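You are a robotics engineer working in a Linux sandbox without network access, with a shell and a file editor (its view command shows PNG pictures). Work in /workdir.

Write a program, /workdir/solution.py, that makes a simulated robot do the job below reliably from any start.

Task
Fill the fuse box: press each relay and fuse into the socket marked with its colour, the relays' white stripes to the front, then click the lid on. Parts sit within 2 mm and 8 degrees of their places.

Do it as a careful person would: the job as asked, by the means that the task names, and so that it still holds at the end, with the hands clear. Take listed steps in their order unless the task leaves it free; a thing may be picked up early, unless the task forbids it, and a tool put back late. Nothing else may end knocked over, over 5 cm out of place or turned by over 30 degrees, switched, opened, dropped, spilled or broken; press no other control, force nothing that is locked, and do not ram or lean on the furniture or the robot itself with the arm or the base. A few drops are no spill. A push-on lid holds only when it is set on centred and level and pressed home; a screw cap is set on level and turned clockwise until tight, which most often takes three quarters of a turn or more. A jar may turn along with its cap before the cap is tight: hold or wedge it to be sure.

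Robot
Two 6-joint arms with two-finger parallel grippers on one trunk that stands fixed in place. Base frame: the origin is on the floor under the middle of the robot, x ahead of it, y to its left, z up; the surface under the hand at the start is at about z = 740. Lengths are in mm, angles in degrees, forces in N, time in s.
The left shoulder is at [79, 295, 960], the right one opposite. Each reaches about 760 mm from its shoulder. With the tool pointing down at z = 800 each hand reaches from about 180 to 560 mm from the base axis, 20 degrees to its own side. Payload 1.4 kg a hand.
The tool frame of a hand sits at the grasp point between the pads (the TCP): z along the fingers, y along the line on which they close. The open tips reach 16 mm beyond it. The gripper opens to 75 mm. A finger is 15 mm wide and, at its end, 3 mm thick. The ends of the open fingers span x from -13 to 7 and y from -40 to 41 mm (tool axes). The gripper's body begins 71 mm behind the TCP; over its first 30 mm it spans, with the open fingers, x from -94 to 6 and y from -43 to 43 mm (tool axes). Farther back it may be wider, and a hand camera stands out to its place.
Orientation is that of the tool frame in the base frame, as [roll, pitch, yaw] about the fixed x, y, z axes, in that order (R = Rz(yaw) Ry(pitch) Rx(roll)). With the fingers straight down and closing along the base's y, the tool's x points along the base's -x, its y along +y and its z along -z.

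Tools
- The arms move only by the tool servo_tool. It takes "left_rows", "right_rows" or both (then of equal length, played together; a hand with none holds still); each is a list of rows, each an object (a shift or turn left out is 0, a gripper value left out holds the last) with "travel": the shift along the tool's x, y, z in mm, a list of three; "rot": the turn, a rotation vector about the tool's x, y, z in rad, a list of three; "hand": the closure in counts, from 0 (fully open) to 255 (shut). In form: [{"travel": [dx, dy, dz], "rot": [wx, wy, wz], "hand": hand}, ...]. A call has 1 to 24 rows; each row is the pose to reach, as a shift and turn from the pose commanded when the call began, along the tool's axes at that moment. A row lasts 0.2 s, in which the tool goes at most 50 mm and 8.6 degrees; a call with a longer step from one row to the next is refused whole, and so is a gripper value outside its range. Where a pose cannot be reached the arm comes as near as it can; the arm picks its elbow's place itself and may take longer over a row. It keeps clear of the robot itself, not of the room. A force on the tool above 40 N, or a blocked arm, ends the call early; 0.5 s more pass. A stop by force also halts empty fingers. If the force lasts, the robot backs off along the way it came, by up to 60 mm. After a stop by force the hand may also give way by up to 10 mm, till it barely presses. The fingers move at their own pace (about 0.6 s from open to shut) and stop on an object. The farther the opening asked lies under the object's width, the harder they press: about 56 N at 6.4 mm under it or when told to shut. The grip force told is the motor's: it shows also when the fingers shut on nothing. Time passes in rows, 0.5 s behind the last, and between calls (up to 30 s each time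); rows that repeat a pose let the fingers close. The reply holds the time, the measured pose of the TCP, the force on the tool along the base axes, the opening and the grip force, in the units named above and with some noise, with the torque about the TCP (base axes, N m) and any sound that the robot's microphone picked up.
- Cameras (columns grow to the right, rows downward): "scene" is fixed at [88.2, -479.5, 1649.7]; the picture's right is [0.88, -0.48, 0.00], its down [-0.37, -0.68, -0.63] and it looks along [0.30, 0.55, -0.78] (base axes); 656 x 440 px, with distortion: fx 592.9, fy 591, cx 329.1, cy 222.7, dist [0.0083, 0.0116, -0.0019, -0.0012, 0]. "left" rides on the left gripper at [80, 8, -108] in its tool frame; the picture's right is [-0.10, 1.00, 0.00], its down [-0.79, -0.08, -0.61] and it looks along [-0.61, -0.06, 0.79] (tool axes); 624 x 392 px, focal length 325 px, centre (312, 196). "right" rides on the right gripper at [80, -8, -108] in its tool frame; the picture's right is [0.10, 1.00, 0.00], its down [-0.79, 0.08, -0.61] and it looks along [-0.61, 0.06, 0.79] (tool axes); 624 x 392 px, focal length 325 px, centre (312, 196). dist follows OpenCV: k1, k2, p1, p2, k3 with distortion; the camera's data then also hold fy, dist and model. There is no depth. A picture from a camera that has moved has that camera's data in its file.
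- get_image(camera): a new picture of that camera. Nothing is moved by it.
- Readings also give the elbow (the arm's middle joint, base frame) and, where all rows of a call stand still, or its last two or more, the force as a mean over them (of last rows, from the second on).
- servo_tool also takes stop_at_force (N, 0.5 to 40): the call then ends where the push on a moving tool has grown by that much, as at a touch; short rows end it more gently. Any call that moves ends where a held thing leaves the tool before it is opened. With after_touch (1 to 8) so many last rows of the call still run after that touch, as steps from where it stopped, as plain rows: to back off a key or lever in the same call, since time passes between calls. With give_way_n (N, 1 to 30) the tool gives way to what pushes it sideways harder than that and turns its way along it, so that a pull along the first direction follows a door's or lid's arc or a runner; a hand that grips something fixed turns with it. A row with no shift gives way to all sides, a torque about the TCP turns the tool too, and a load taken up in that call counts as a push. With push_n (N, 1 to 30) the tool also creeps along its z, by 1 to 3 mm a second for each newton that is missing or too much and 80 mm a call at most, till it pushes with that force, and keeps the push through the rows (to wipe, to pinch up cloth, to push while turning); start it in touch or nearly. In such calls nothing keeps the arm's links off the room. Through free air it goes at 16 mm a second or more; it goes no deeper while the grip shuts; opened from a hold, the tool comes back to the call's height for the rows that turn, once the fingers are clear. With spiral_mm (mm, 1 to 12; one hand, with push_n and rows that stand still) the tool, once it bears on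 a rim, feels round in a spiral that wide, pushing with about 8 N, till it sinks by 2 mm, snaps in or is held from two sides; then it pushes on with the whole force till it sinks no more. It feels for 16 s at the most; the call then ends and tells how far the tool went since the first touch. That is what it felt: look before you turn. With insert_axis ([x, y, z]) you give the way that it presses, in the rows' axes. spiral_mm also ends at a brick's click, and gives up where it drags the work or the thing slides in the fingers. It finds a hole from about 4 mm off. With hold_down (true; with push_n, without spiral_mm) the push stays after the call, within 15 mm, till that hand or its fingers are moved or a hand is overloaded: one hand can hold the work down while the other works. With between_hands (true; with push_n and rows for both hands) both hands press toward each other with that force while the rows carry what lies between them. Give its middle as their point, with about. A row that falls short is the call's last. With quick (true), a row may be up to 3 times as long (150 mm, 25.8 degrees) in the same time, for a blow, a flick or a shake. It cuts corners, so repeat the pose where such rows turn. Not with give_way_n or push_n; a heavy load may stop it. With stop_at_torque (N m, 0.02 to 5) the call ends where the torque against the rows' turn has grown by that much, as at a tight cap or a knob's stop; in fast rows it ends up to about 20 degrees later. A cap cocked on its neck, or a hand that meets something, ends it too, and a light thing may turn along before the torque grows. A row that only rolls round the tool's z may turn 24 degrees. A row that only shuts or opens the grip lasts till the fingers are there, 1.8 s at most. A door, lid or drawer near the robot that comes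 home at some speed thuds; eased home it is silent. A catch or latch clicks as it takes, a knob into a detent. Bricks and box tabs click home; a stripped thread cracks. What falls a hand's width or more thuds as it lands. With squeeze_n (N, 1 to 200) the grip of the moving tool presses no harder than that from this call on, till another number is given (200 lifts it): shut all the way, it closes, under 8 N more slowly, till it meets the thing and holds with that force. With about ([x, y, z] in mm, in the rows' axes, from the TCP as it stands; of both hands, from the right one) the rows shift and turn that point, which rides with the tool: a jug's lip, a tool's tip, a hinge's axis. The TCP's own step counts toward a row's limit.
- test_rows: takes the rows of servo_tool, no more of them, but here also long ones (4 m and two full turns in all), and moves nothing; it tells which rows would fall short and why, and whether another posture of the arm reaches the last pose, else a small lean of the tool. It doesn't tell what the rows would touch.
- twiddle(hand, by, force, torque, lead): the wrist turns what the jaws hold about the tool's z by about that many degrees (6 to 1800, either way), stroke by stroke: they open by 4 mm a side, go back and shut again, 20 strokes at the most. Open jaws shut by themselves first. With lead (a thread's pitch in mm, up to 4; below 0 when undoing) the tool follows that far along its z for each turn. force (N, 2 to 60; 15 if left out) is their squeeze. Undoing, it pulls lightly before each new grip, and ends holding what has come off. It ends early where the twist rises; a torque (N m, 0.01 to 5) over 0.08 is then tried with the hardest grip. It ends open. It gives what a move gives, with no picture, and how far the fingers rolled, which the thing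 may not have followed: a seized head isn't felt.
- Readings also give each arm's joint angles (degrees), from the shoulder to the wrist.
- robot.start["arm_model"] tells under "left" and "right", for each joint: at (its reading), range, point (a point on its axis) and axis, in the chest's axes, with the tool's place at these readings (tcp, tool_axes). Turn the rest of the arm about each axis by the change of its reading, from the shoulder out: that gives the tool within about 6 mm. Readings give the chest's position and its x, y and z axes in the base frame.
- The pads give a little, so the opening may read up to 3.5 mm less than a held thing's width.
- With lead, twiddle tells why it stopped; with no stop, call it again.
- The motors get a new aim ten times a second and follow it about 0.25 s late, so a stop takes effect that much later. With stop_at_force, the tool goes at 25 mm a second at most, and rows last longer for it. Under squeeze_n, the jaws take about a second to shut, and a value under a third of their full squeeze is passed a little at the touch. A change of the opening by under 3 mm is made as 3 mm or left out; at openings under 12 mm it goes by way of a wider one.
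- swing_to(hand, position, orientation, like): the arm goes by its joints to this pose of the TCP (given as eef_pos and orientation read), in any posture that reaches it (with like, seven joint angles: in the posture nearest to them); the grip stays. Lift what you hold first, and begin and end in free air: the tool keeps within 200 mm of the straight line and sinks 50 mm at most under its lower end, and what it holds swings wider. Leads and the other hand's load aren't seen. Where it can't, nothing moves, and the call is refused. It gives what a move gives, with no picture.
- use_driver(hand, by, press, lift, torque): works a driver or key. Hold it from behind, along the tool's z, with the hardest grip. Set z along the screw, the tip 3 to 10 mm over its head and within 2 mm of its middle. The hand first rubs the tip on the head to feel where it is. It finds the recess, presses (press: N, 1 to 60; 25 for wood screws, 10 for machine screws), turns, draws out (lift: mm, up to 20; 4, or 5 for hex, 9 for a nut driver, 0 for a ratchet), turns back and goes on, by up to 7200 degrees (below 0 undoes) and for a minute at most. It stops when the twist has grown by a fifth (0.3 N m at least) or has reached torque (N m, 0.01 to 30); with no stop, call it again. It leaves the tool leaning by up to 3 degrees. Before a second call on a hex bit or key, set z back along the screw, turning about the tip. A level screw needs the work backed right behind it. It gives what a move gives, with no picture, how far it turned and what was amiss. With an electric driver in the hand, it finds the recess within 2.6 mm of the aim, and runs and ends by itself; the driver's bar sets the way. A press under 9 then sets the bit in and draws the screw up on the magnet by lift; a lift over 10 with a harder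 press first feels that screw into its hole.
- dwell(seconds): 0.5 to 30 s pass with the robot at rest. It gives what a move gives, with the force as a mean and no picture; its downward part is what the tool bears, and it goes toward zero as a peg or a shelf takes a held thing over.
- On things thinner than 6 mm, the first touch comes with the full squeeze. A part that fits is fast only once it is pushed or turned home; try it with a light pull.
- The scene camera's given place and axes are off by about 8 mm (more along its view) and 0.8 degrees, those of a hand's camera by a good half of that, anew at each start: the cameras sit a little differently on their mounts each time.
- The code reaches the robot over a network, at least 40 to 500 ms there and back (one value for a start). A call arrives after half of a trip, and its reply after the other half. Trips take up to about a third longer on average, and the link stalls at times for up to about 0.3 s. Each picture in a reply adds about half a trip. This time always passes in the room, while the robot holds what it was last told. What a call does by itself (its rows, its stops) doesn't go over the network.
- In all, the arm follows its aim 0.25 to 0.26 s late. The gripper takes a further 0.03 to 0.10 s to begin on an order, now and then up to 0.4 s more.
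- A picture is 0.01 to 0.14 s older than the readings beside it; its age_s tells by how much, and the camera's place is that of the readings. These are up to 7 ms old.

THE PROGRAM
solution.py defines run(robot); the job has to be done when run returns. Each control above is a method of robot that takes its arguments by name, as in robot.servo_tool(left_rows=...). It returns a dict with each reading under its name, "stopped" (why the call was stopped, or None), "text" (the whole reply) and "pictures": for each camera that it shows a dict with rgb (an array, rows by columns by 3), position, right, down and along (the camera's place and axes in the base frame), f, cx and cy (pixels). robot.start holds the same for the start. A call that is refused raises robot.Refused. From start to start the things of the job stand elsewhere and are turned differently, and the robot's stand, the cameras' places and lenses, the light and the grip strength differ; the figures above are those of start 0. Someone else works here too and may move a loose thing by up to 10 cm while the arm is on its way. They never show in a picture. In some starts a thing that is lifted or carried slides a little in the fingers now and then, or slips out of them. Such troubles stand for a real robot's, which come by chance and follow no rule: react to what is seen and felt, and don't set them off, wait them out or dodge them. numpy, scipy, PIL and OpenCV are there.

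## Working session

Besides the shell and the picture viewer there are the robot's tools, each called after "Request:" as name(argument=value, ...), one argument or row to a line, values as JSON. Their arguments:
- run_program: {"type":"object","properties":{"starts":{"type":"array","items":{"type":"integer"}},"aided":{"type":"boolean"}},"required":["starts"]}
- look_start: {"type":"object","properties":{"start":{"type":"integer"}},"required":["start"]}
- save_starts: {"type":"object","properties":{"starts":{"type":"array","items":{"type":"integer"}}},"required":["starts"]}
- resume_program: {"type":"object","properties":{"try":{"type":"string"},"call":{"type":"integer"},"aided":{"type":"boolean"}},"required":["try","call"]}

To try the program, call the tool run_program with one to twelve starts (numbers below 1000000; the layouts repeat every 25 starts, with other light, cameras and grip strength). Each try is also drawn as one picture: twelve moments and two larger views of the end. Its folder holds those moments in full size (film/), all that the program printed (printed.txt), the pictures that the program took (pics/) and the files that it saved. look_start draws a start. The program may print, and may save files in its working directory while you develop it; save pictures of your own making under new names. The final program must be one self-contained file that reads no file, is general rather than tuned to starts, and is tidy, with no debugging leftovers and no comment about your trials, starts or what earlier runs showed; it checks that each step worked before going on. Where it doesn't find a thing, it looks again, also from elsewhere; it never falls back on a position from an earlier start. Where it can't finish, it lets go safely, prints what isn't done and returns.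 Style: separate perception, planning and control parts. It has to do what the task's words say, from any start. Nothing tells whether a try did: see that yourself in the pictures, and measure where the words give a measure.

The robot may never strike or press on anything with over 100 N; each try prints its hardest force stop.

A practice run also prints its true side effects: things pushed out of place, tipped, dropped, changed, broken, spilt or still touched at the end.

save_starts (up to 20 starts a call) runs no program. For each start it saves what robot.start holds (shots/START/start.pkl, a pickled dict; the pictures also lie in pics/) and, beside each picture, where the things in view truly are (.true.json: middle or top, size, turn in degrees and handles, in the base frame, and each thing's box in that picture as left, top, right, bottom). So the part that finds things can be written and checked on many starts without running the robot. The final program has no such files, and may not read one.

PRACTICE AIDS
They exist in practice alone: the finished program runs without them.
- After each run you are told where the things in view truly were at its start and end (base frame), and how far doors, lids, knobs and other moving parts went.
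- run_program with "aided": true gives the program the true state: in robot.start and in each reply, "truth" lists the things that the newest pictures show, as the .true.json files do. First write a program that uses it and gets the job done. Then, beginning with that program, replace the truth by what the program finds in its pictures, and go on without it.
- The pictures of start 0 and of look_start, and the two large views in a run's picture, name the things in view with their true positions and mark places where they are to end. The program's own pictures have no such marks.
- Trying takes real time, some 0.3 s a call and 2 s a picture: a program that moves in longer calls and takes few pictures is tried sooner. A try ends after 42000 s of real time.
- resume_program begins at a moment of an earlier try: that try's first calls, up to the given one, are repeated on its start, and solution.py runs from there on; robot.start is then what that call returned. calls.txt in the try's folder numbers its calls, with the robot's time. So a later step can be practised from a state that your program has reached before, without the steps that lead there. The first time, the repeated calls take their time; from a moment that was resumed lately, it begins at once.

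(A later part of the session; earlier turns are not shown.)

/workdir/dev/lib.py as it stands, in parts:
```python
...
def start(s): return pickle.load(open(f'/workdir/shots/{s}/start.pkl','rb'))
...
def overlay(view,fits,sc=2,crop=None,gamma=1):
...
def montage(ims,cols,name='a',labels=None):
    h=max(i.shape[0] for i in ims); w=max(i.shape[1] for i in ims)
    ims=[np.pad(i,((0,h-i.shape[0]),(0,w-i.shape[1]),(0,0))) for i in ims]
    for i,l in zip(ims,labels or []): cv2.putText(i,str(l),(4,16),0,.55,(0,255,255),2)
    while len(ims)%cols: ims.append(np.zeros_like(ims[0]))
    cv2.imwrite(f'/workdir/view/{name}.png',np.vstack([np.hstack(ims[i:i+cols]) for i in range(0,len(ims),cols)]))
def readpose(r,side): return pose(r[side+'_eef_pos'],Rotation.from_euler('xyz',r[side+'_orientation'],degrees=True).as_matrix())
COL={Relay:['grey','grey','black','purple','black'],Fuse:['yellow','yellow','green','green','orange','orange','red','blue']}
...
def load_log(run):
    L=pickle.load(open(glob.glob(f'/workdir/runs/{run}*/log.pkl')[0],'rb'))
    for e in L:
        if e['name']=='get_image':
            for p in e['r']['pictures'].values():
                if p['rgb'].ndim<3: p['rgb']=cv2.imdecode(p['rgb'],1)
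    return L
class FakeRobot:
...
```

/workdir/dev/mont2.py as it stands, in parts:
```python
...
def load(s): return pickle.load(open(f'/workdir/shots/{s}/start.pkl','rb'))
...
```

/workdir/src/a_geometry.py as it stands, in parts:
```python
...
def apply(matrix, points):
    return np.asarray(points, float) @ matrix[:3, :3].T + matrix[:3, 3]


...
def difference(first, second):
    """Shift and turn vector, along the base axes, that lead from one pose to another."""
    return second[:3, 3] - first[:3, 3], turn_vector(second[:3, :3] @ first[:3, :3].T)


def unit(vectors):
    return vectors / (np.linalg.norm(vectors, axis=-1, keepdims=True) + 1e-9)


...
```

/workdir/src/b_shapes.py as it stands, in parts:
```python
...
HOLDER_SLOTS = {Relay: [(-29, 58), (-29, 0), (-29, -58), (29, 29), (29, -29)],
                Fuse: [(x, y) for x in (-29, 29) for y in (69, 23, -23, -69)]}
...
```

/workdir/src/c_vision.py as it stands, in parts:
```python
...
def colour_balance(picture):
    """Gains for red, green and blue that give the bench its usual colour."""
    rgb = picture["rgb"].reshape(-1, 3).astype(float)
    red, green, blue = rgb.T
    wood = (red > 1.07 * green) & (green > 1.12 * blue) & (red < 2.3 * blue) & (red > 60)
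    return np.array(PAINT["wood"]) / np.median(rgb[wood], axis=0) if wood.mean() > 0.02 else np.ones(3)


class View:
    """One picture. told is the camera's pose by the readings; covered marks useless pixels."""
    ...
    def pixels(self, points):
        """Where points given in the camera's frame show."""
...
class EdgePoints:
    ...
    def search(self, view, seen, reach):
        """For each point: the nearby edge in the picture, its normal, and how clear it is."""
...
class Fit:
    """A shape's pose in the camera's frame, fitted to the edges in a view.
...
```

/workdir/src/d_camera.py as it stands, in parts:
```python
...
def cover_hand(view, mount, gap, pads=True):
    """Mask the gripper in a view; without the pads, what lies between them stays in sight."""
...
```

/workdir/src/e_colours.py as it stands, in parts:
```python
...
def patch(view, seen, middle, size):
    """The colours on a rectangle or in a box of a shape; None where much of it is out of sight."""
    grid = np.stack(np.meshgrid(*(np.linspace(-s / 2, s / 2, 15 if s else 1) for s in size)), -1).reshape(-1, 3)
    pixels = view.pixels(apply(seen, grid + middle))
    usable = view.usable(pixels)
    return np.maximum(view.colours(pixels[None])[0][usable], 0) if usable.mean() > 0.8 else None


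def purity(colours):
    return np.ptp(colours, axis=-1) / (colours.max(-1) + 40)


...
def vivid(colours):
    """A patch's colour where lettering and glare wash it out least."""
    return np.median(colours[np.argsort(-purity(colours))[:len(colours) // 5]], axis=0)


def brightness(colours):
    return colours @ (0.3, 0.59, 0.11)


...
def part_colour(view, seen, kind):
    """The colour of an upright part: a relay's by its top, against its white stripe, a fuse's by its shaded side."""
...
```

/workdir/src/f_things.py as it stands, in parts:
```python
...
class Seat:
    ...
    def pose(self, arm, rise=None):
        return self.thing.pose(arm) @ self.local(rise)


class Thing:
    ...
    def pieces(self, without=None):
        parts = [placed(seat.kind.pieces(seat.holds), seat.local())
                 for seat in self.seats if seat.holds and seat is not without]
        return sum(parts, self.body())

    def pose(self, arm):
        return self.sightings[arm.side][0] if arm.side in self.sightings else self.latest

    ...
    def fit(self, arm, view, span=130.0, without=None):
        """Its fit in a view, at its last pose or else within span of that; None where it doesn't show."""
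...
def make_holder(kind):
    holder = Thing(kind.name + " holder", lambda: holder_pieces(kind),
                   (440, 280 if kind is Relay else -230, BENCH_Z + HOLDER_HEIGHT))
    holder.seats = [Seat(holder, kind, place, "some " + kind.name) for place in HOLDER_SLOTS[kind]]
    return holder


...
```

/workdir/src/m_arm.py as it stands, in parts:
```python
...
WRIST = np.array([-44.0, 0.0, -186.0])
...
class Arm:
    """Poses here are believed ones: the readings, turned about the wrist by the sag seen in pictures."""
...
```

```bash
cd /workdir && cat > dev/t26.py <<'EOF'
exec(open('/workdir/dev/lib.py').read())
def show(run,lo,hi,name):
    L=load_log(run)
    for e in L:
        if lo<=e['n']<=hi:
            if e['name']=='get_image':
                side=list(e['r']['pictures'])[0]; T=readpose(e['last'],side)
                ts=[t for t in e['r']['truth'] if name in t['name']]
                ts=sorted(ts,key=lambda t:np.linalg.norm(np.array(t['centre'])-T[:3,3]))[:1]
                print(e['n'],side,'tool',T[:3,3],'gap',e['last'][side+'_finger_gap'],[(t['centre'],{k:v for k,v in t.items() if k not in('centre','name','box','size')}) for t in ts])
            else:
                side='left' if 'left_rows' in e['kw'] else 'right'
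                print(e['n'],'   mv',side,e['r'][side+'_eef_pos'],e['r'][side+'_ft_force'],e['r'][side+'_finger_gap'])
show('016_start2',30,50,'grey relay')
EOF
python dev/t26.py
```

```text
30    mv left [553.1, 16.2, 825.3] [-0.3, -1.3, 1.5] 27.0
31 left tool [553.1  16.2 825.3] gap 27.0 [([553.0, 21.0, 805.0], {'yaw': -90.0, 'tilt': 9, 'foot_top_z': [784.0, 826.0]})]
32    mv left [554.5, 14.9, 810.7] [4.0, -4.0, 3.9] 27.0
33 left tool [554.5  14.9 810.7] gap 27.0 [([552.0, 20.0, 792.0], {'yaw': -90.0, 'tilt': 0, 'foot_top_z': [773.0, 810.0]})]
34    mv left [553.6, 15.4, 807.7] [4.3, -3.2, 0.0] 43.2
35    mv left [554.6, 14.0, 850.9] [0.2, 0.5, -1.8] 43.2
36 left tool [554.6  14.  850.9] gap 43.2 [([552.0, 20.0, 792.0], {'yaw': -90.0, 'tilt': 0, 'foot_top_z': [773.0, 810.0]})]
37    mv left [555.6, 13.1, 870.8] [-2.0, 1.6, 0.0] 43.2
38 left tool [555.6  13.1 870.8] gap 43.2 [([552.0, 20.0, 792.0], {'yaw': -90.0, 'tilt': 0, 'foot_top_z': [773.0, 810.0]})]
39    mv left [553.4, 14.9, 836.6] [1.4, -2.3, 1.7] 43.2
40 left tool [553.4  14.9 836.6] gap 43.2 [([552.0, 20.0, 792.0], {'yaw': -90.0, 'tilt': 0, 'foot_top_z': [773.0, 810.0]})]
41    mv left [554.5, 13.6, 811.2] [-0.2, 0.8, 1.8] 43.2
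42    mv left [554.5, 13.5, 807.8] [-4.3, 2.4, -0.4] 27.3
43    mv left [555.2, 13.4, 829.0] [-1.5, 2.4, -2.4] 27.3
44    mv left [543.3, 165.7, 845.5] [-0.2, -1.2, 1.4] 27.3
45 left tool [543.3 165.7 845.5] gap 27.3 [([542.0, 168.0, 830.0], {'yaw': -89.0, 'tilt': 8, 'foot_top_z': [809.0, 850.0]})]
46    mv left [554.0, 166.7, 820.3] [-0.7, 0.2, 2.3] 27.3
47 left tool [554.  166.7 820.3] gap 27.3 [([553.0, 169.0, 804.0], {'yaw': -90.0, 'tilt': 8, 'foot_top_z': [784.0, 825.0]})]
48    mv left [554.7, 167.5, 806.0] [2.7, -0.3, 4.6] 27.3
49 left tool [554.7 167.5 806. ] gap 27.3 [([552.0, 170.0, 792.0], {'yaw': -91.0, 'tilt': 0, 'foot_top_z': [773.0, 810.0]})]
50    mv left [554.5, 168.6, 794.9] [-6.9, 0.2, 18.0] 27.0
```

```bash
cd /workdir && cat > dev/t27.py <<'EOF'
exec(open('/workdir/dev/t26.py').read().split("show('016")[0])
show('016_start1',245,277,'blue fuse')
for s in (1,2,3,5,6,7):
    L=[e for e in load_log(f'016_start{s}') if e['name']=='servo_tool']; out=[]
    for e in L:
        side='left' if 'left_rows' in e['kw'] else 'right'
        if e['kw'][side+'_rows'][0].get('hand')==255:
            out.append(side[0]+'%.1f'%(e['r'][side+'_eef_pos'][2]-e['last'][side+'_eef_pos'][2]))
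    print(s,' '.join(out))
EOF
python dev/t27.py; sed -n '/^\[24[0-9] /,/^\[253 /p' runs/016_start1/printed.txt | cut -c1-200
```

```text
245 right tool [ 581.3 -308.4  836.4] gap 23.8 [([573.0, -311.0, 765.0], {'yaw': -97.0, 'tilt': 0, 'foot_top_z': [747.0, 782.0]})]
246    mv right [575.3, -310.5, 798.0] [0.6, -0.5, 1.5] 23.8
247 right tool [ 575.3 -310.5  798. ] gap 23.8 [([573.0, -311.0, 765.0], {'yaw': -97.0, 'tilt': 0, 'foot_top_z': [747.0, 782.0]})]
248    mv right [572.9, -311.6, 772.1] [0.4, -0.1, 1.5] 23.8
249    mv right [574.1, -312.4, 772.1] [-4.1, 0.2, 1.3] 7.9
250    mv right [573.4, -312.4, 790.7] [-0.4, 0.5, -2.3] 7.7
251    mv left [333.9, 356.8, 927.9] [-0.9, -1.1, -1.7] 23.8
252    mv right [493.3, 58.1, 830.2] [0.0, -0.1, 0.8] 7.7
253 right tool [493.3  58.1 830.2] gap 7.7 [([491.0, 68.0, 820.0], {'yaw': -90.0, 'tilt': 8, 'foot_top_z': [801.0, 839.0]})]
254    mv right [500.5, 55.6, 813.3] [-2.0, -0.7, 1.1] 7.7
255 right tool [500.5  55.6 813.3] gap 7.7 [([498.0, 65.0, 803.0], {'yaw': -91.0, 'tilt': 8, 'foot_top_z': [784.0, 822.0]})]
256    mv right [503.4, 58.6, 804.6] [2.5, 4.4, 8.1] 7.7
257 right tool [503.4  58.6 804.6] gap 7.7 [([499.0, 69.0, 793.0], {'yaw': -91.0, 'tilt': 2, 'foot_top_z': [776.0, 810.0]})]
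258    mv right [502.3, 57.0, 809.0] [-4.3, -4.1, 0.6] 7.7
259    mv right [500.4, 56.5, 812.2] [1.6, 0.5, 1.5] 7.7
260 right tool [500.4  56.5 812.2] gap 7.7 [([499.0, 64.0, 801.0], {'yaw': -92.0, 'tilt': 5, 'foot_top_z': [782.0, 819.0]})]
261    mv right [500.5, 59.0, 805.1] [2.5, 4.0, 5.3] 7.7
262 right tool [500.5  59.  805.1] gap 7.7 [([497.0, 69.0, 793.0], {'yaw': -91.0, 'tilt': 1, 'foot_top_z': [776.0, 810.0]})]
263    mv right [500.8, 57.8, 810.9] [-7.3, -7.7, 0.3] 7.7
264    mv right [501.0, 58.7, 814.5] [-3.3, -3.7, -0.3] 7.7
265 right tool [501.   58.7 814.5] gap 7.7 [([499.0, 66.0, 803.0], {'yaw': -91.0, 'tilt': 4, 'foot_top_z': [785.0, 821.0]})]
266    mv right [502.2, 56.8, 801.0] [2.1, 3.2, 2.2] 7.7
267 right tool [502.2  56.8 801. ] gap 7.7 [([498.0, 66.0, 789.0], {'yaw': -91.0, 'tilt': 0, 'foot_top_z': [771.0, 806.0]})]
268    mv right [503.6, 56.5, 793.5] [-11.6, -4.5, 16.3] 7.7
269    mv right [503.3, 56.2, 792.6] [-7.4, -1.9, 23.0] 7.7
270    mv right [503.2, 56.0, 791.6] [-10.2, -2.1, 27.2] 7.7
271    mv right [502.4, 55.0, 787.2] [-13.1, -3.4, 28.8] 7.7
272    mv right [501.4, 54.7, 784.0] [-13.2, -4.7, 32.3] 7.7
273    mv right [503.0, 56.3, 792.8] [-4.8, -1.5, 12.8] 7.7
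274    mv right [503.3, 56.3, 792.9] [-4.0, 3.1, 13.6] 7.7
275    mv right [503.2, 55.5, 789.2] [-3.7, -0.6, 9.5] 23.8
276    mv right [501.9, 54.0, 823.7] [3.7, 2.8, -0.6] 23.8
277 right tool [501.9  54.  823.7] gap 23.8 [([498.0, 66.0, 782.0], {'yaw': -90.0, 'tilt': 3, 'foot_top_z': [764.0, 800.0]})]
1 l0.1 l1.9 l-1.2 r-0.8 l-1.2 l0.0 l0.0 r-0.7 l-0.8 r0.0 l-1.0 r0.0 r0.0 r-0.7 r-1.7 r-0.1 r-0.1 l-0.3
2 l0.0 l-3.4 l0.0 l-0.9 l-0.5 l0.2 l0.3 l-0.5 l-1.1 l0.2 r-0.1 l-1.8 r0.2 r0.2 r-0.7 r-0.5 r0.1 l-0.8
3 l-0.2 l-0.9 l-0.1 r-1.7 l-0.8 l-0.5 l-0.2 r-0.1 r-0.7 l0.0 r-0.5 r-0.5 l0.1 r-0.1 l0.2 r-0.4 r-0.5 l-1.4 r-0.2 l-0.4
5 l-0.3 l-0.2 l-0.7 r-3.4 l-0.6 l-0.1 l0.3 l1.1 r-1.0 l-1.0 r0.2 r-0.3 r-0.5 l-0.5 r0.1 r-0.4 r-0.2 l0.1
6 l-0.1 l-2.1 l0.0 r1.5 l0.1 l-0.7 l-0.1 r0.1 r-0.2 r-0.5 l-3.6 r-0.3 l-0.1 r-0.5 l-0.1
7 l0.2 l-0.2 l-0.7 r-0.7 l0.3 l-0.3 l0.0 r-0.7 l-0.3 r-0.1 r-0.2 r-0.1 r-0.4 r0.1 r0.1 r-0.5 r-0.8 l-0.4
[240 399s]   pressed True [(234, 2.6), (236, 20.4), (237, 27.1), (238, 28.5), (239, 32.5), (240, 2.1)]
[243 403s]   see fuse box left [522.17  23.19 777.81  -0.    -0.    -1.29] sup 0.90 1061 sag [ 1.45 -0.07]
[243 403s]   seat fuse socket 2 (yellow) yellow rise 0.0
[243 403s] CARRY right blue from fuse holder (29, -69) to fuse socket 3 (blue) lean 36 room 40
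[245 406s]   see fuse holder right [ 561.32 -237.69  756.34   -0.     -0.     -3.35] sup 0.97 178 sag [ 1.09 -3.71]
[247 408s]   see fuse holder right [ 559.91 -236.91  756.17   -0.     -0.     -3.56] sup 0.96 312 sag [ 1.13 -3.46]
[249 412s]   took [ 0.79  0.63  0.53 -0.06  0.2   0.09] gap 7.9
[253 420s]   held [ 1.31  0.67 -0.47 -0.72 -0.54  0.83] sup 0.97 69
```

```bash
cd /workdir && cat > dev/t28.py <<'EOF'
exec(open('/workdir/dev/lib.py').read())
rows=[]
for s in (1,2,3,5,6,7):
    L=[e for e in load_log(f'016_start{s}') if e['name']=='servo_tool']
    for e in L:
        side='left' if 'left_rows' in e['kw'] else 'right'
        F=np.array(e['r'][side+'_ft_force']); F0=np.array(e['last'][side+'_ft_force'])
        if F[2]>12 and F0[2]<11:
            T=readpose(e['r'],side); T0=readpose(e['last'],side); sh=np.array([79,295 if side=='left' else -295,0]); out=unit((apply(T,WRIST)-sh)*(1,1,0)); lat=np.cross(Z,out)
            lean=np.degrees(np.arcsin(T[0,2]))
            cmd=T0[:3,:3]@np.array(e['kw'][side+'_rows'][-1]['travel'])
            print(s,e['n'],side[0],'gap %.0f lean %.0f'%(e['r'][side+'_finger_gap'],lean),'reach %.0f'%np.linalg.norm((apply(T,WRIST)-sh)[:2]),'F0',np.r_[F0@out,F0@lat,F0[2]],'F',np.r_[F@out,F@lat,F[2]],'cmd',cmd,'moved',(T-T0)[:3,3],difference(T0,T)[1],e['r'].get('heard'))
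EOF
python dev/t28.py | awk 'NR%2==0' | cut -c1-220
```

```text
1 89 r gap 27 lean 28 reach 479 F0 [ 3.84 -0.17  6.3 ] F [-4.87  0.8  17.7 ] cmd [ -0.72  -0.18 -17.39] moved [-1.3 -0.5 -8.9] [-0.79 -1.89  0.1 ] None
1 129 l gap 27 lean 32 reach 496 F0 [-7.42 -1.26  2.2 ] F [-3.87 -1.21 16.6 ] cmd [ -0.21   0.21 -17.78] moved [-0.7  0.9 -7.8] [ 0.24 -0.71 -0.14] None
1 195 l gap 8 lean 23 reach 420 F0 [-0.67  0.04  5.8 ] F [-8.38 -0.73 19.2 ] cmd [  0.17   0.1  -18.16] moved [ -0.6  -0.1 -10.8] [ 0.27 -0.11  0.02] snap
1 268 r gap 8 lean 29 reach 519 F0 [3.74 0.82 2.2 ] F [-11.44   4.88  16.3 ] cmd [  2.22  -0.24 -19.47] moved [ 1.4 -0.3 -7.5] [-1.09  3.52 -0.06] None
1 316 r gap 8 lean 28 reach 477 F0 [-5.1   1.15  4.7 ] F [-10.04   1.4   20.3 ] cmd [ -0.01  -0.27 -17.99] moved [-0.1 -0.4 -8.7] [-0.15 -0.31  0.11] None
1 353 r gap 8 lean 24 reach 453 F0 [-5.    0.84  2.6 ] F [-8.83  1.67 17.2 ] cmd [  0.05  -0.02 -18.11] moved [ -0.4  -0.8 -11.6] [-0.15 -0.41 -0.18] snap
1 392 l gap 68 lean 25 reach 483 F0 [ 5.63 -0.27  2.4 ] F [-1.2  -1.43 16.5 ] cmd [  1.08  -0.79 -12.7 ] moved [ 0.2 -0.9 -3.4] [ 0.27  0.2  -0.17] None
2 89 l gap 27 lean 40 reach 505 F0 [ 0.65 -0.63  5.5 ] F [-2.38 -2.77 16.2 ] cmd [ -1.84   0.02 -17.59] moved [-0.7  0.3 -7.3] [ 0.55 -0.74  0.18] None
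2 143 l gap 27 lean 27 reach 509 F0 [5.11 0.14 5.  ] F [-10.16  -1.32  18.  ] cmd [  0.45  -0.07 -19.24] moved [ 1.2  0.3 -7.7] [ 0.32  2.34 -0.52] None
2 184 l gap 8 lean 33 reach 373 F0 [-2.53 -0.29  5.5 ] F [-7.66 -0.99 23.9 ] cmd [ -0.34   0.33 -17.81] moved [ -0.4   0.7 -11.3] [0.08 0.01 0.25] snap
2 250 l gap 8 lean 24 reach 424 F0 [ 2.91 -0.1   4.1 ] F [-3.35 -1.09 20.2 ] cmd [  0.77   0.83 -18.88] moved [ -0.4   1.7 -11.3] [-0.44 -0.23  0.9 ] snap
2 289 r gap 8 lean 32 reach 503 F0 [ 5.02 -0.3   4.1 ] F [-0.3   1.98 15.6 ] cmd [ -0.68   0.03 -18.28] moved [-0.5 -0.8 -9.6] [-0.42 -2.19  0.29] snap
2 326 r gap 8 lean 28 reach 473 F0 [-6.55  0.55  4.5 ] F [-4.    1.22 15.8 ] cmd [ -0.09  -0.12 -18.05] moved [ -0.4  -0.5 -10.5] [-0.18 -0.1  -0.09] snap
2 365 l gap 68 lean 29 reach 444 F0 [0.32 0.64 3.5 ] F [-6.03 -0.33 17.6 ] cmd [  0.16   1.1  -12.09] moved [ 0.6  1.2 -3.5] [-0.09 -0.91  0.01] None
3 92 r gap 27 lean 40 reach 476 F0 [-0.46  0.21  4.6 ] F [-10.79   2.18  19.3 ] cmd [ -1.76  -0.13 -17.63] moved [-0.6 -0.4 -7.7] [-0.19 -0.42 -0.09] None
3 131 l gap 27 lean 24 reach 495 F0 [5.5  0.01 3.8 ] F [-3.88 -1.43 17.5 ] cmd [ -0.17   0.18 -17.84] moved [-0.7  0.6 -7.3] [ 0.09  0.01 -0.06] None
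3 170 r gap 8 lean 27 reach 478 F0 [3.39 0.86 3.6 ] F [-5.98  0.71 17.  ] cmd [  0.26  -0.19 -18.12] moved [-0.7 -0.2 -9.9] [ 0.1  -0.19 -0.25] None
3 232 r gap 8 lean 26 reach 500 F0 [ 5.92 -0.71  4.  ] F [-3.34  1.36 16.1 ] cmd [  0.37   0.09 -18.09] moved [ -1.2  -0.5 -10.3] [-0.14 -1.82  0.07] snap
3 319 l gap 8 lean 23 reach 428 F0 [0.99 0.25 5.1 ] F [-10.59  -1.94  18.  ] cmd [  0.5    0.52 -18.42] moved [ -0.4   0.8 -10.7] [-0.13  0.69  0.36] snap
3 375 l gap 8 lean 24 reach 440 F0 [0.16 0.54 4.  ] F [-4.42 -0.26 16.6 ] cmd [  0.14   0.32 -18.13] moved [  0.    0.8 -11.4] [-0.01  0.2   0.  ] snap
3 417 l gap 68 lean 28 reach 450 F0 [3.77 0.69 4.4 ] F [-0.66 -0.85 17.9 ] cmd [  0.27   0.06 -12.1 ] moved [ 0.8  1.3 -3.9] [ 0.04 -0.5  -0.  ] snap
5 82 r gap 27 lean 37 reach 458 F0 [-0.77 -0.14  5.6 ] F [-6.19  2.47 17.7 ] cmd [ -2.18   0.25 -17.58] moved [-0.4 -0.8 -9.9] [-0.32 -0.4  -0.24] snap
5 126 l gap 27 lean 28 reach 504 F0 [5.6 0.6 5.4] F [-6.55 -2.07 18.6 ] cmd [  0.35   0.11 -18.14] moved [-0.3  0.6 -7.6] [ 0.26 -0.12  0.04] None
5 172 l gap 8 lean 30 reach 416 F0 [ 2.44 -0.47  2.8 ] F [-3.35 -1.99 18.2 ] cmd [  0.01  -0.18 -18.08] moved [ -0.3   0.7 -10.8] [ 0.17 -0.01  0.1 ] snap
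5 243 r gap 8 lean 26 reach 439 F0 [2.88 0.19 4.6 ] F [-4.39  1.6  20.9 ] cmd [  0.31  -0.11 -18.15] moved [-0.3 -1.1 -9.8] [-0.18  0.    0.11] snap
5 298 r gap 8 lean 29 reach 484 F0 [ 5.06 -0.2   4.  ] F [-0.3   1.82 17.  ] cmd [ -0.01  -0.04 -18.  ] moved [-0.1 -0.6 -9.2] [-0.35 -0.2  -0.19] snap
5 335 r gap 8 lean 24 reach 460 F0 [ 5.66 -0.08  3.7 ] F [-1.93  1.25 15.2 ] cmd [  0.11   0.07 -18.16] moved [ -0.1  -1.1 -10.6] [ 0.  -0.2 -0.1] snap
6 87 r gap 27 lean 36 reach 457 F0 [-1.01  0.66  3.7 ] F [-10.01   1.68  18.2 ] cmd [ -2.06  -0.13 -17.54] moved [-0.3 -0.1 -9.1] [-0.31 -0.31 -0.04] None
6 128 l gap 8 lean 31 reach 395 F0 [ 2.3  -0.72  4.1 ] F [-8.19 -2.03 19.4 ] cmd [  0.06   0.4  -18.  ] moved [  0.1   1.3 -11.6] [0.01 0.4  0.5 ] snap
6 203 r gap 8 lean 26 reach 432 F0 [ 4.12 -0.03  2.7 ] F [-6.74  1.29 18.1 ] cmd [  0.28  -0.14 -18.13] moved [-0.3 -1.2 -9.4] [-0.1   0.2   0.06] snap
6 265 r gap 8 lean 28 reach 482 F0 [3.9  0.05 5.4 ] F [-7.94  1.18 17.8 ] cmd [ -0.13  -0.17 -17.62] moved [ 0.4 -0.8 -7.2] [-0.37  0.49  0.11] None
6 305 r gap 8 lean 23 reach 460 F0 [-6.06  0.48  2.4 ] F [-8.49  1.88 16.5 ] cmd [  0.79  -0.06 -18.63] moved [  0.7  -1.1 -10.8] [-0.51  1.08 -0.2 ] snap
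7 43 l gap 27 lean 31 reach 449 F0 [1.32 0.22 6.4 ] F [-5.51 -1.33 17.5 ] cmd [ -1.82   0.51 -17.28] moved [-1.1  0.2 -8.8] [ 0.09 -0.1  -0.35] None
7 118 l gap 27 lean 37 reach 514 F0 [-2.88 -0.43  4.8 ] F [-8.72 -1.99 16.6 ] cmd [  0.38   0.19 -18.09] moved [-0.1  0.7 -6.7] [ 0.73 -0.48 -0.06] None
7 156 l gap 27 lean 24 reach 493 F0 [ 5.46 -0.61  4.3 ] F [-9.3  -1.76 17.6 ] cmd [ -0.81  -0.04 -17.74] moved [-0.5  0.3 -7.1] [-0.09  0.1   0.06] None
7 212 r gap 8 lean 37 reach 523 F0 [ 6.86 -0.28  4.7 ] F [-1.19  2.14 15.9 ] cmd [  0.12   0.04 -18.02] moved [ 0.  -1.  -7.6] [-0.87 -0.61  0.14] None
7 253 r gap 8 lean 28 reach 498 F0 [-0.79  0.17  3.1 ] F [-4.26  0.18 16.3 ] cmd [  0.2    0.02 -18.  ] moved [-0.4 -0.6 -7.4] [-0.44 -0.    0.26] None
7 291 r gap 8 lean 22 reach 476 F0 [3.58 0.08 5.1 ] F [-6.45  1.05 17.7 ] cmd [ -0.29  -0.17 -17.37] moved [ 0.6 -1.  -6.7] [-0.11  1.3  -0.24] None
7 328 r gap 8 lean 18 reach 454 F0 [4.21 0.53 1.6 ] F [-4.38  0.23 15.6 ] cmd [  0.23   0.06 -18.09] moved [-0.7 -0.8 -9.8] [-0.1  -0.    0.17] snap
7 363 l gap 68 lean 30 reach 472 F0 [ 5.36 -0.97  4.9 ] F [-0.4  -0.65 14.9 ] cmd [ -0.01   0.07 -11.93] moved [ 0.6  0.9 -3.4] [ 0.1  -0.3   0.05] snap
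```

```bash
cd /workdir && cat > dev/ent.py <<'EOF'
import sys,re,glob
SY={'relay':[100-50*i for i in range(5)],'fuse':[30.48*(3.5-i) for i in range(8)]}; SX={'relay':31.5,'fuse':-22.55}
from collections import Counter
C=Counter()
for d in sorted(sum((glob.glob(f'/workdir/runs/{a}*') for a in sys.argv[1:]),[])):
    cur=None; seqs=[]
    for l in open(d+'/printed.txt'):
        m=re.search(r'\[(\d+).*CARRY (\w+) (\w+) .* to (\w+) socket (\d).* lean (\d+)',l)
        if m: cur=[m.groups(),[]]; seqs.append(cur)
        elif 'see lid' in l: cur=None
        elif cur and 'inbox' in l and 'None' not in l:
            v=[float(x) for x in re.findall(r'-?\d+\.?\d*',l.split('inbox')[1])]; g=cur[0]
            cur[1].append('(%.1f %.1f %.1f p%.0f)'%(v[0]-SX[g[3]],v[1]-SY[g[3]][int(g[4])-1],v[2],v[4]))
    for g,s in seqs:
        if s: C[g[3],len(s)]+=1
        if len(s)>1: print(d[-9:],*g,*s)
print(sorted(C.items()))
EOF
python dev/ent.py 015 016
```

```text
15_start0 56 left purple relay 3 20 (0.3 1.7 10.9 p-0) (0.4 -0.4 8.3 p-0)
15_start0 135 left orange fuse 1 20 (-1.1 -0.1 11.5 p0) (1.0 -0.5 8.7 p-2)
15_start0 252 left green fuse 4 20 (-1.9 -1.7 11.0 p0) (-1.8 -0.5 10.5 p0) (2.6 -0.9 7.0 p-2)
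15_start0 299 left red fuse 5 20 (-1.1 0.9 11.5 p0) (0.7 -1.0 7.7 p-0)
16_start1 48 left grey relay 4 36 (1.7 -5.5 10.8 p-1) (3.5 -4.5 10.9 p-1) (1.2 -0.5 7.9 p0)
16_start1 134 left black relay 2 28 (-1.0 -3.8 11.6 p3) (0.1 -0.2 8.0 p-0)
16_start1 158 right orange fuse 5 28 (-2.0 1.3 11.4 p-0) (1.4 0.0 6.4 p-1)
16_start1 199 right yellow fuse 5 28 (-0.2 2.9 11.3 p-0) (1.3 0.1 8.0 p-0)
16_start1 243 right blue fuse 3 36 (2.7 3.0 12.4 p-3) (-0.7 3.1 13.1 p-4) (0.8 -0.1 9.1 p-5)
16_start1 297 right red fuse 5 32 (1.0 3.0 11.8 p-1) (0.8 -0.0 9.1 p-0)
16_start2 70 left grey relay 5 36 (3.9 -6.1 11.4 p-2) (1.2 -0.2 7.8 p-1)
16_start2 225 left blue fuse 3 24 (-3.1 -0.8 11.9 p2) (-1.1 -2.3 11.5 p-1) (1.4 -0.7 8.0 p0)
16_start3 55 left grey relay 4 28 (0.5 -3.6 10.8 p-0) (0.0 -0.1 8.3 p-1)
16_start3 211 right yellow fuse 6 24 (-0.5 2.6 11.5 p-3) (1.0 0.1 7.4 p1)
16_start3 272 right blue fuse 5 28 (-0.9 2.7 13.0 p-3) (-1.2 2.6 11.4 p-1) (1.4 0.1 7.5 p-0)
16_start3 299 left blue fuse 3 24 (1.4 1.5 12.1 p-1) (0.9 -0.8 8.0 p-1)
16_start5 86 left black relay 4 32 (0.7 -4.5 11.3 p-1) (-0.1 -0.3 8.2 p-1)
16_start6 32 left grey relay 1 28 (0.1 -5.0 11.3 p4) (-0.1 -0.1 7.8 p-0)
16_start6 152 right green fuse 6 20 (-1.9 2.5 11.5 p2) (-3.0 2.8 11.6 p2) (2.9 2.5 11.6 p2) (-4.8 2.3 11.6 p2) (1.5 0.1 5.1 p2)
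16_start6 245 right red fuse 5 28 (-1.9 1.2 11.8 p2) (1.5 0.1 7.2 p-2)
16_start7 83 left black relay 4 36 (2.6 -4.7 11.4 p-1) (0.6 -4.4 11.2 p-1) (2.9 -4.2 11.3 p-1) (-1.2 -4.2 11.2 p-1) (0.3 -0.1 7.9 p-0)
[(('fuse', 1), 59), (('fuse', 2), 8), (('fuse', 3), 4), (('fuse', 5), 1), (('relay', 1), 37), (('relay', 2), 6), (('relay', 3), 1), (('relay', 5), 1)]
```

```bash
cd /workdir && cat > dev/t29.py <<'EOF'
exec(open('/workdir/dev/lib.py').read())
ims=[];labels=[]
for s in (1,2,3,5,6,7):
    L=load_log(f'016_start{s}'); S=start(s); B={k:colour_balance(S['pictures'][k]) for k in('left','right')}
    for e in L:
        for m in e.get('marks',[]):
            if m['what']=='sight' and 'holder' in m['name'] and e['n']<=21 and m['seen'] is not None:
                side=list(e['r']['pictures'])[0]; v=View(e['r']['pictures'][side],B[side]); cover_hand(v,m['mount'],m['gap'])
                kind=Relay if 'relay' in m['name'] else Fuse; out=[]
                for x,y in HOLDER_SLOTS[kind]:
                    seen=m['seen']@pose((x,y,0)); c=part_colour(v,seen,kind)
                    if c is None: out.append('-'); continue
                    sup=Fit(v, kind.pieces(c), seen, (1, 1, 0.5, 1, 1, 2), reaches=(3, 2)).support
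                    if kind is Relay:
                        top=patch(v,seen,(0,0,26),(24,24,0)); b=brightness(top); out.append('%s %.2f (%d/%d)'%(c,sup,np.percentile(b,10),np.percentile(b,92)))
                    else: out.append('%s %.2f'%(c,sup))
                print(s,e['n'],out)
                if s in(5,6):
                    c=v.pixels(m['seen'][:3,3]).astype(int); im=overlay(v,[],2,(max(c[0]-130,0),max(c[1]-90,0),c[0]+130,c[1]+90))[::-1,::-1].copy(); ims.append(im); labels.append((s,e['n']))
montage(ims,4,labels=labels)
EOF
python dev/t29.py
```

```text
1 9 ['grey 1.00 (138/236)', 'grey 0.95 (141/236)', 'black 0.89 (54/236)', 'purple 0.85 (101/237)', 'black 0.85 (45/236)']
1 11 ['yellow 1.00', 'yellow 1.00', 'green 0.89', 'green 0.68', 'orange 1.00', 'orange 1.00', 'red 0.92', 'blue 0.64']
1 13 ['grey 0.96 (139/245)', 'grey 0.97 (141/245)', 'black 0.89 (51/245)', 'purple 0.91 (84/246)', 'black 0.85 (51/245)']
1 15 ['grey 0.99 (122/250)', 'grey 0.97 (139/248)', 'black 0.91 (63/247)', '-', 'black 0.74 (59/249)']
2 13 ['-', '-', '-', 'purple 0.99 (106/211)', 'black 1.00 (42/216)']
2 15 ['grey 1.00 (137/211)', 'grey 0.95 (143/211)', 'black 0.97 (51/217)', 'purple 0.98 (96/212)', 'black 0.91 (41/210)']
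2 17 ['yellow 1.00', 'yellow 1.00', 'green 1.00', '-', 'orange 1.00', 'orange 1.00', 'red 1.00', 'blue 1.00']
2 19 ['yellow 1.00', 'yellow 1.00', 'green 1.00', 'green 0.63', 'orange 1.00', 'orange 1.00', 'red 1.00', 'blue 0.65']
2 21 ['grey 0.94 (126/211)', 'grey 1.00 (134/210)', 'black 0.99 (40/212)', '-', 'black 0.87 (42/210)']
3 14 ['-', '-', '-', '-', 'black 0.99 (44/241)']
3 16 ['grey 1.00 (137/238)', 'grey 1.00 (139/237)', 'black 0.97 (41/243)', 'purple 1.00 (87/234)', 'black 1.00 (30/246)']
3 18 ['-', '-', '-', '-', '-', '-', 'red 0.96', 'blue 0.76']
3 20 ['yellow 1.00', 'yellow 1.00', 'green 0.93', 'green 0.93', 'orange 1.00', 'orange 1.00', 'red 0.83', 'blue 0.75']
5 9 ['-', '-', '-', 'purple 0.87 (103/172)', 'black 0.83 (52/173)']
5 11 ['grey 0.86 (144/171)', 'grey 0.85 (150/170)', 'grey 0.85 (55/174)', 'purple 0.86 (103/173)', 'black 0.81 (47/175)']
5 13 ['-', '-', '-', '-', 'orange 1.00', 'orange 1.00', '-', '-']
5 15 ['yellow 1.00', 'yellow 1.00', 'green 1.00', 'green 1.00', 'orange 1.00', 'orange 1.00', 'red 1.00', 'blue 0.94']
5 17 ['grey 0.95 (134/172)', 'grey 0.90 (138/171)', 'black 0.95 (48/175)', '-', 'black 0.91 (47/174)']
5 19 ['grey 0.97 (122/172)', 'grey 0.96 (136/171)', 'black 0.90 (55/176)', '-', 'black 0.79 (55/174)']
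6 9 ['-', '-', '-', 'purple 0.70 (128/222)', 'grey 0.96 (74/226)']
6 11 ['grey 0.95 (164/223)', 'grey 0.87 (173/221)', 'grey 1.00 (74/226)', 'purple 0.95 (121/220)', 'black 0.96 (60/225)']
6 13 ['-', '-', '-', '-', 'orange 1.00', '-', '-', '-']
6 15 ['yellow 1.00', 'yellow 1.00', 'green 1.00', 'green 0.93', 'orange 1.00', 'orange 1.00', 'red 0.81', 'blue 0.50']
6 17 ['grey 0.87 (157/221)', 'grey 0.97 (166/222)', 'black 0.98 (68/226)', 'purple 0.89 (124/222)', 'black 0.85 (63/224)']
6 19 ['black 0.96 (50/219)', 'grey 0.99 (152/222)', 'black 0.87 (72/227)', '-', 'black 0.82 (68/225)']
7 8 ['grey 0.89 (137/273)', 'grey 0.98 (143/272)', 'black 0.90 (49/272)', 'purple 1.00 (92/273)', 'black 0.85 (44/273)']
7 10 ['yellow 1.00', 'yellow 1.00', 'green 0.62', 'green 0.90', 'orange 1.00', 'orange 1.00', '-', 'blue 0.79']
7 12 ['yellow 1.00', 'yellow 1.00', 'green 1.00', 'green 0.91', 'orange 1.00', 'orange 1.00', 'red 1.00', 'blue 0.84']
7 14 ['grey 0.87 (130/269)', 'grey 1.00 (137/268)', 'black 0.88 (50/269)', 'purple 0.84 (103/272)', 'black 0.88 (49/270)']
7 16 ['black 0.96 (48/259)', 'grey 1.00 (139/273)', 'black 0.80 (60/274)', '-', 'black 0.85 (63/276)']
```

View /workdir/view/a.png

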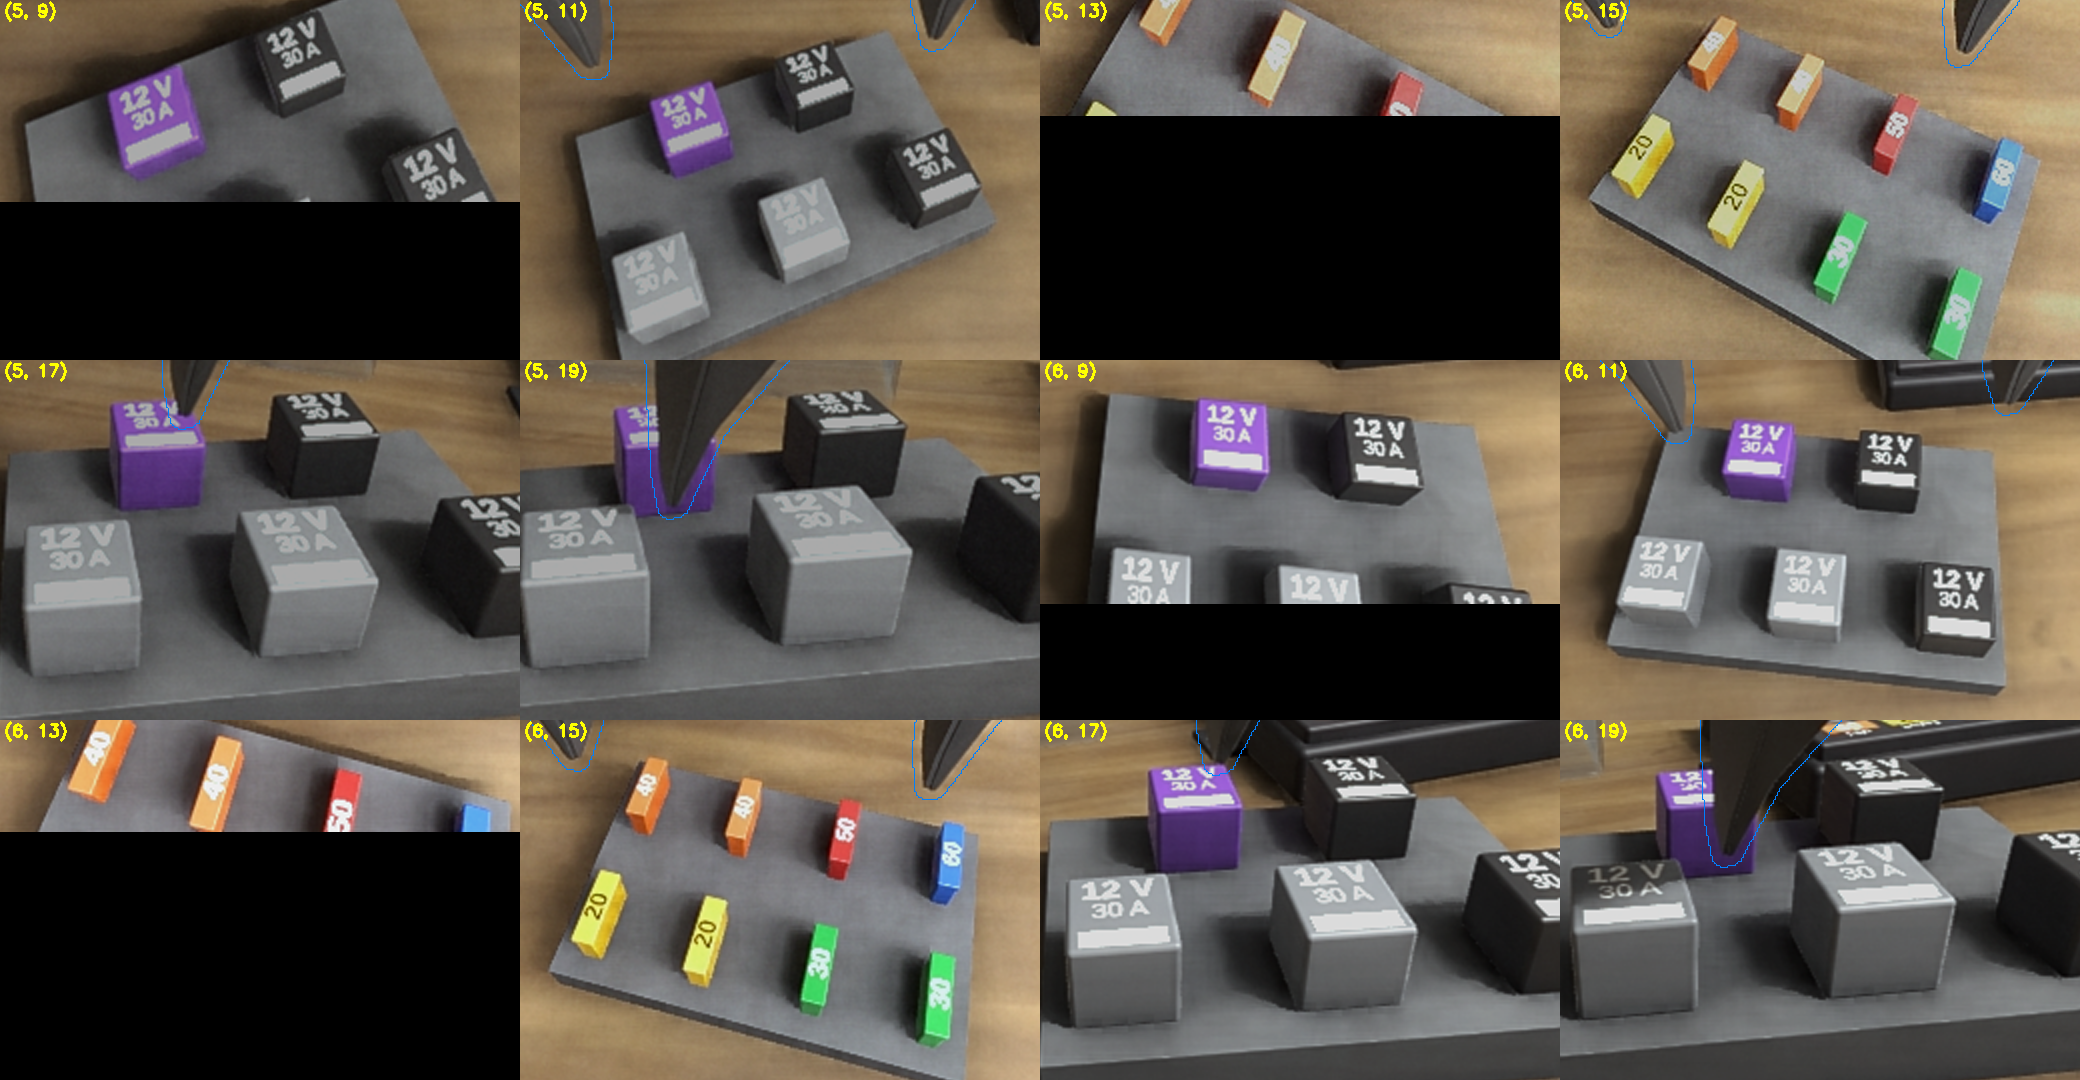

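```bash
cd /workdir && cat dev/t19.py; cat > dev/t30.py <<'EOF'
exec(open('/workdir/dev/lib.py').read())
cases=[]
for s in (1,2,3,5,6,7):
    L=load_log(f'016_start{s}'); S=start(s); B={k:colour_balance(S['pictures'][k]) for k in('left','right')}
    for e in L:
        for m in e.get('marks',[]):
            if m['what']=='sight' and 'holder' in m['name'] and e['n']<=21 and m['seen'] is not None:
                side=list(e['r']['pictures'])[0]; v=View(e['r']['pictures'][side],B[side]); cover_hand(v,m['mount'],m['gap'])
                cases.append((s,e['n'],v,m['seen'],Relay if 'relay' in m['name'] else Fuse))
for s in sorted(map(int,os.listdir('shots'))):
    S=start(s); R=FakeRobot(S)
    for side,kind in (('left',Relay),('right',Fuse)):
        a=Arm(R,side); v=View(S['pictures'][side],a.balance); cover_hand(v,a.mount,75); h=make_holder(kind); f=h.fit(a,v,span=220)
        if f: cases.append((s,0,v,f.seen,kind))
pickle.dump([(s,n,v.__dict__,seen,k.name) for s,n,v,seen,k in cases],open('/tmp/holders.pkl','wb')); print(len(cases))
EOF
python dev/t30.py
cat > dev/t31.py <<'EOF'
exec(open('/workdir/dev/lib.py').read())
from collections import defaultdict
D=defaultdict(list)
for s,n,d,hs,k in pickle.load(open('/tmp/holders.pkl','rb')):
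    v=View.__new__(View); v.__dict__=d; kind=Relay if k=='relay' else Fuse
    for (x,y),c in zip(HOLDER_SLOTS[kind],COL[kind]):
        seen=hs@pose((x,y,0))
        if kind is Relay:
            top=patch(v,seen,(0,0,26),(24,24,0)); st=[patch(v,seen,(0,q,0),(26,4,0)) for q in (-19,19)]
            if top is None or any(q is None for q in st): continue
            b=brightness(top); ref=max(np.median(brightness(q)) for q in st)
            D[c,'abs'].append((np.percentile(b,25),s,n)); D[c,'rel'].append((np.percentile(b,25)/ref,s,n));D[c,'pur'].append((purity(vivid(top)),s,n))
        else:
            side=patch(v, seen, (-14.2, 0, 9), (0, 5, 14)); top=patch(v,seen,(0,0,22),(26,6,0))
            if side is None or top is None: continue
            D[c,'side'].append((np.median(purity(side)),s,n)); D[c,'top'].append((np.percentile(purity(top),60),s,n))
for k in sorted(D):
    a=sorted(D[k]); print(k,len(a),[(round(float(x),2),s,n) for x,s,n in a[:3]+a[-3:]])
EOF
python dev/t31.py
```

```text
exec(open('/workdir/dev/lib.py').read())
LAB=['grey','black','purple','black','grey','orange','yellow','blue','green','red','yellow','orange','green']
if not os.path.exists('/tmp/fits.pkl'):
    out=[]
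    for s in sorted(int(d) for d in os.listdir('shots')):
        S=start(s)
        for side in ('left','right'):
            a=Arm(FakeRobot(S),side); v=View(S['pictures'][side],a.balance); cover_hand(v,a.mount,75)
            box=make_box(); f=box.sight(a,v,span=160)
            kind=Relay if side=='left' else Fuse
            h=make_holder(kind); g=h.sight(a,v,span=200)
            out.append((s,side,a.balance,a.mount,f and f.seen,g.seen if g and g.support>.8 else None))
    pickle.dump(out,open('/tmp/fits.pkl','wb'))
rows=[]
_nc=name_colour
def name_colour(kind,c,w=0):
    global last
    last=None if c is None or w is None else (c,w)
    return _nc(kind,c,w)
for s,side,bal,mount,f,g in pickle.load(open('/tmp/fits.pkl','rb')):
    v=View(start(s)['pictures'][side],bal); cover_hand(v,mount,75); kind=Relay if side=='left' else Fuse
    if f is not None:
        for seat,l in zip(make_box().seats,LAB):
            c=label_colour(v,f,seat.kind,seat.place[1])
            if c: rows.append((s,side,'label',l,c,*last))
    if g is not None:
        for k,(seat,l) in enumerate(zip(make_holder(kind).seats,COL[kind])):
            c=part_colour(v,g@seat.local(),kind)
            if c and not (s%25==4 and kind is Fuse and k==4): rows.append((s,side,'part',l,c,*last))
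for what in ('label','part'):
  for col in ('red','orange','yellow','green','blue','purple','grey','black'):
    r=[x for x in rows if x[2]==what and x[3]==col]
    V=np.array([vivid(c) for *_,c,w in r])
    hue=np.degrees(np.arctan2(np.sqrt(3)*(V[:,1]-V[:,2]),2*V[:,0]-V[:,1]-V[:,2])); sat=np.ptp(V,axis=1)/(V.max(1)+40)
    ratio=np.array([np.percentile(c.mean(1),10)/w if col in ('grey','black') else (np.percentile(c[:,2],90)-vivid(c)[2])/np.ptp(vivid(c)) for *_,c,w in r])
    print(what,col,len(r),'wrong',[x[:2] for x in r if x[4]!=col][:5],'hue',np.percentile(hue,[0,5,50,95,100]),'sat',np.percentile(sat,[0,50,100]),*(('ratio',np.percentile(ratio,[0,5,50,95,100])) if col in('grey','black','orange','yellow') else ()))
86
('black', 'abs') 68 [(25.18, 20, 0), (27.43, 17, 0), (34.13, 17, 0), (83.09, 27, 0), (96.5, 16, 0), (123.16, 21, 0)]
('black', 'pur') 68 [(0.03, 2, 15), (0.03, 10, 0), (0.03, 24, 0), (0.15, 1, 15), (0.15, 6, 19), (0.16, 3, 0)]
('black', 'rel') 68 [(0.4, 36, 0), (0.4, 20, 0), (0.41, 22, 0), (2.05, 7, 16), (2.11, 6, 17), (2.2, 7, 14)]
('blue', 'side') 22 [(0.52, 22, 0), (0.52, 2, 17), (0.53, 10, 0), (0.64, 4, 0), (0.65, 1, 11), (0.65, 1, 0)]
('blue', 'top') 22 [(0.35, 10, 0), (0.37, 2, 19), (0.4, 5, 0), (0.59, 3, 18), (0.6, 4, 0), (0.61, 54, 0)]
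('green', 'side') 48 [(0.3, 11, 0), (0.34, 5, 15), (0.35, 5, 15), (0.56, 1, 0), (0.56, 29, 0), (0.56, 4, 0)]
('green', 'top') 48 [(0.41, 10, 0), (0.41, 14, 0), (0.43, 70, 0), (0.59, 6, 15), (0.6, 36, 0), (0.6, 36, 0)]
('grey', 'abs') 81 [(53.07, 7, 16), (61.96, 6, 19), (91.52, 70, 0), (185.19, 22, 0), (189.62, 22, 0), (200.65, 21, 0)]
('grey', 'pur') 81 [(0.02, 7, 16), (0.03, 3, 0), (0.03, 17, 0), (0.07, 54, 0), (0.07, 36, 0), (0.08, 36, 0)]
('grey', 'rel') 81 [(0.75, 6, 19), (0.75, 2, 0), (0.76, 22, 0), (1.91, 2, 15), (2.12, 7, 14), (2.18, 2, 21)]
('orange', 'side') 46 [(0.05, 54, 0), (0.46, 5, 13), (0.47, 5, 13), (0.73, 12, 0), (0.73, 1, 11), (0.74, 12, 0)]
('orange', 'top') 46 [(0.06, 54, 0), (0.22, 5, 0), (0.25, 5, 0), (0.68, 36, 0), (0.69, 12, 0), (0.7, 7, 12)]
('purple', 'abs') 38 [(68.95, 70, 0), (70.8, 17, 0), (72.99, 7, 0), (132.57, 6, 9), (138.16, 22, 0), (153.49, 19, 0)]
('purple', 'pur') 38 [(0.4, 19, 0), (0.41, 25, 0), (0.42, 5, 0), (0.49, 36, 0), (0.5, 20, 0), (0.5, 4, 0)]
('purple', 'rel') 38 [(0.73, 27, 0), (0.79, 22, 0), (0.94, 2, 0), (1.46, 11, 0), (1.54, 7, 14), (1.6, 19, 0)]
('red', 'side') 22 [(0.53, 22, 0), (0.53, 2, 0), (0.54, 27, 0), (0.67, 29, 0), (0.68, 4, 0), (0.68, 1, 11)]
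('red', 'top') 22 [(0.39, 5, 0), (0.4, 5, 15), (0.45, 10, 0), (0.65, 4, 0), (0.67, 54, 0), (0.67, 36, 0)]
('yellow', 'side') 51 [(0.38, 2, 17), (0.4, 2, 17), (0.46, 10, 0), (0.8, 1, 11), (0.8, 1, 0), (0.82, 12, 0)]
('yellow', 'top') 51 [(0.2, 5, 0), (0.23, 5, 15), (0.27, 2, 17), (0.75, 13, 0), (0.77, 12, 0), (0.77, 13, 0)]
```

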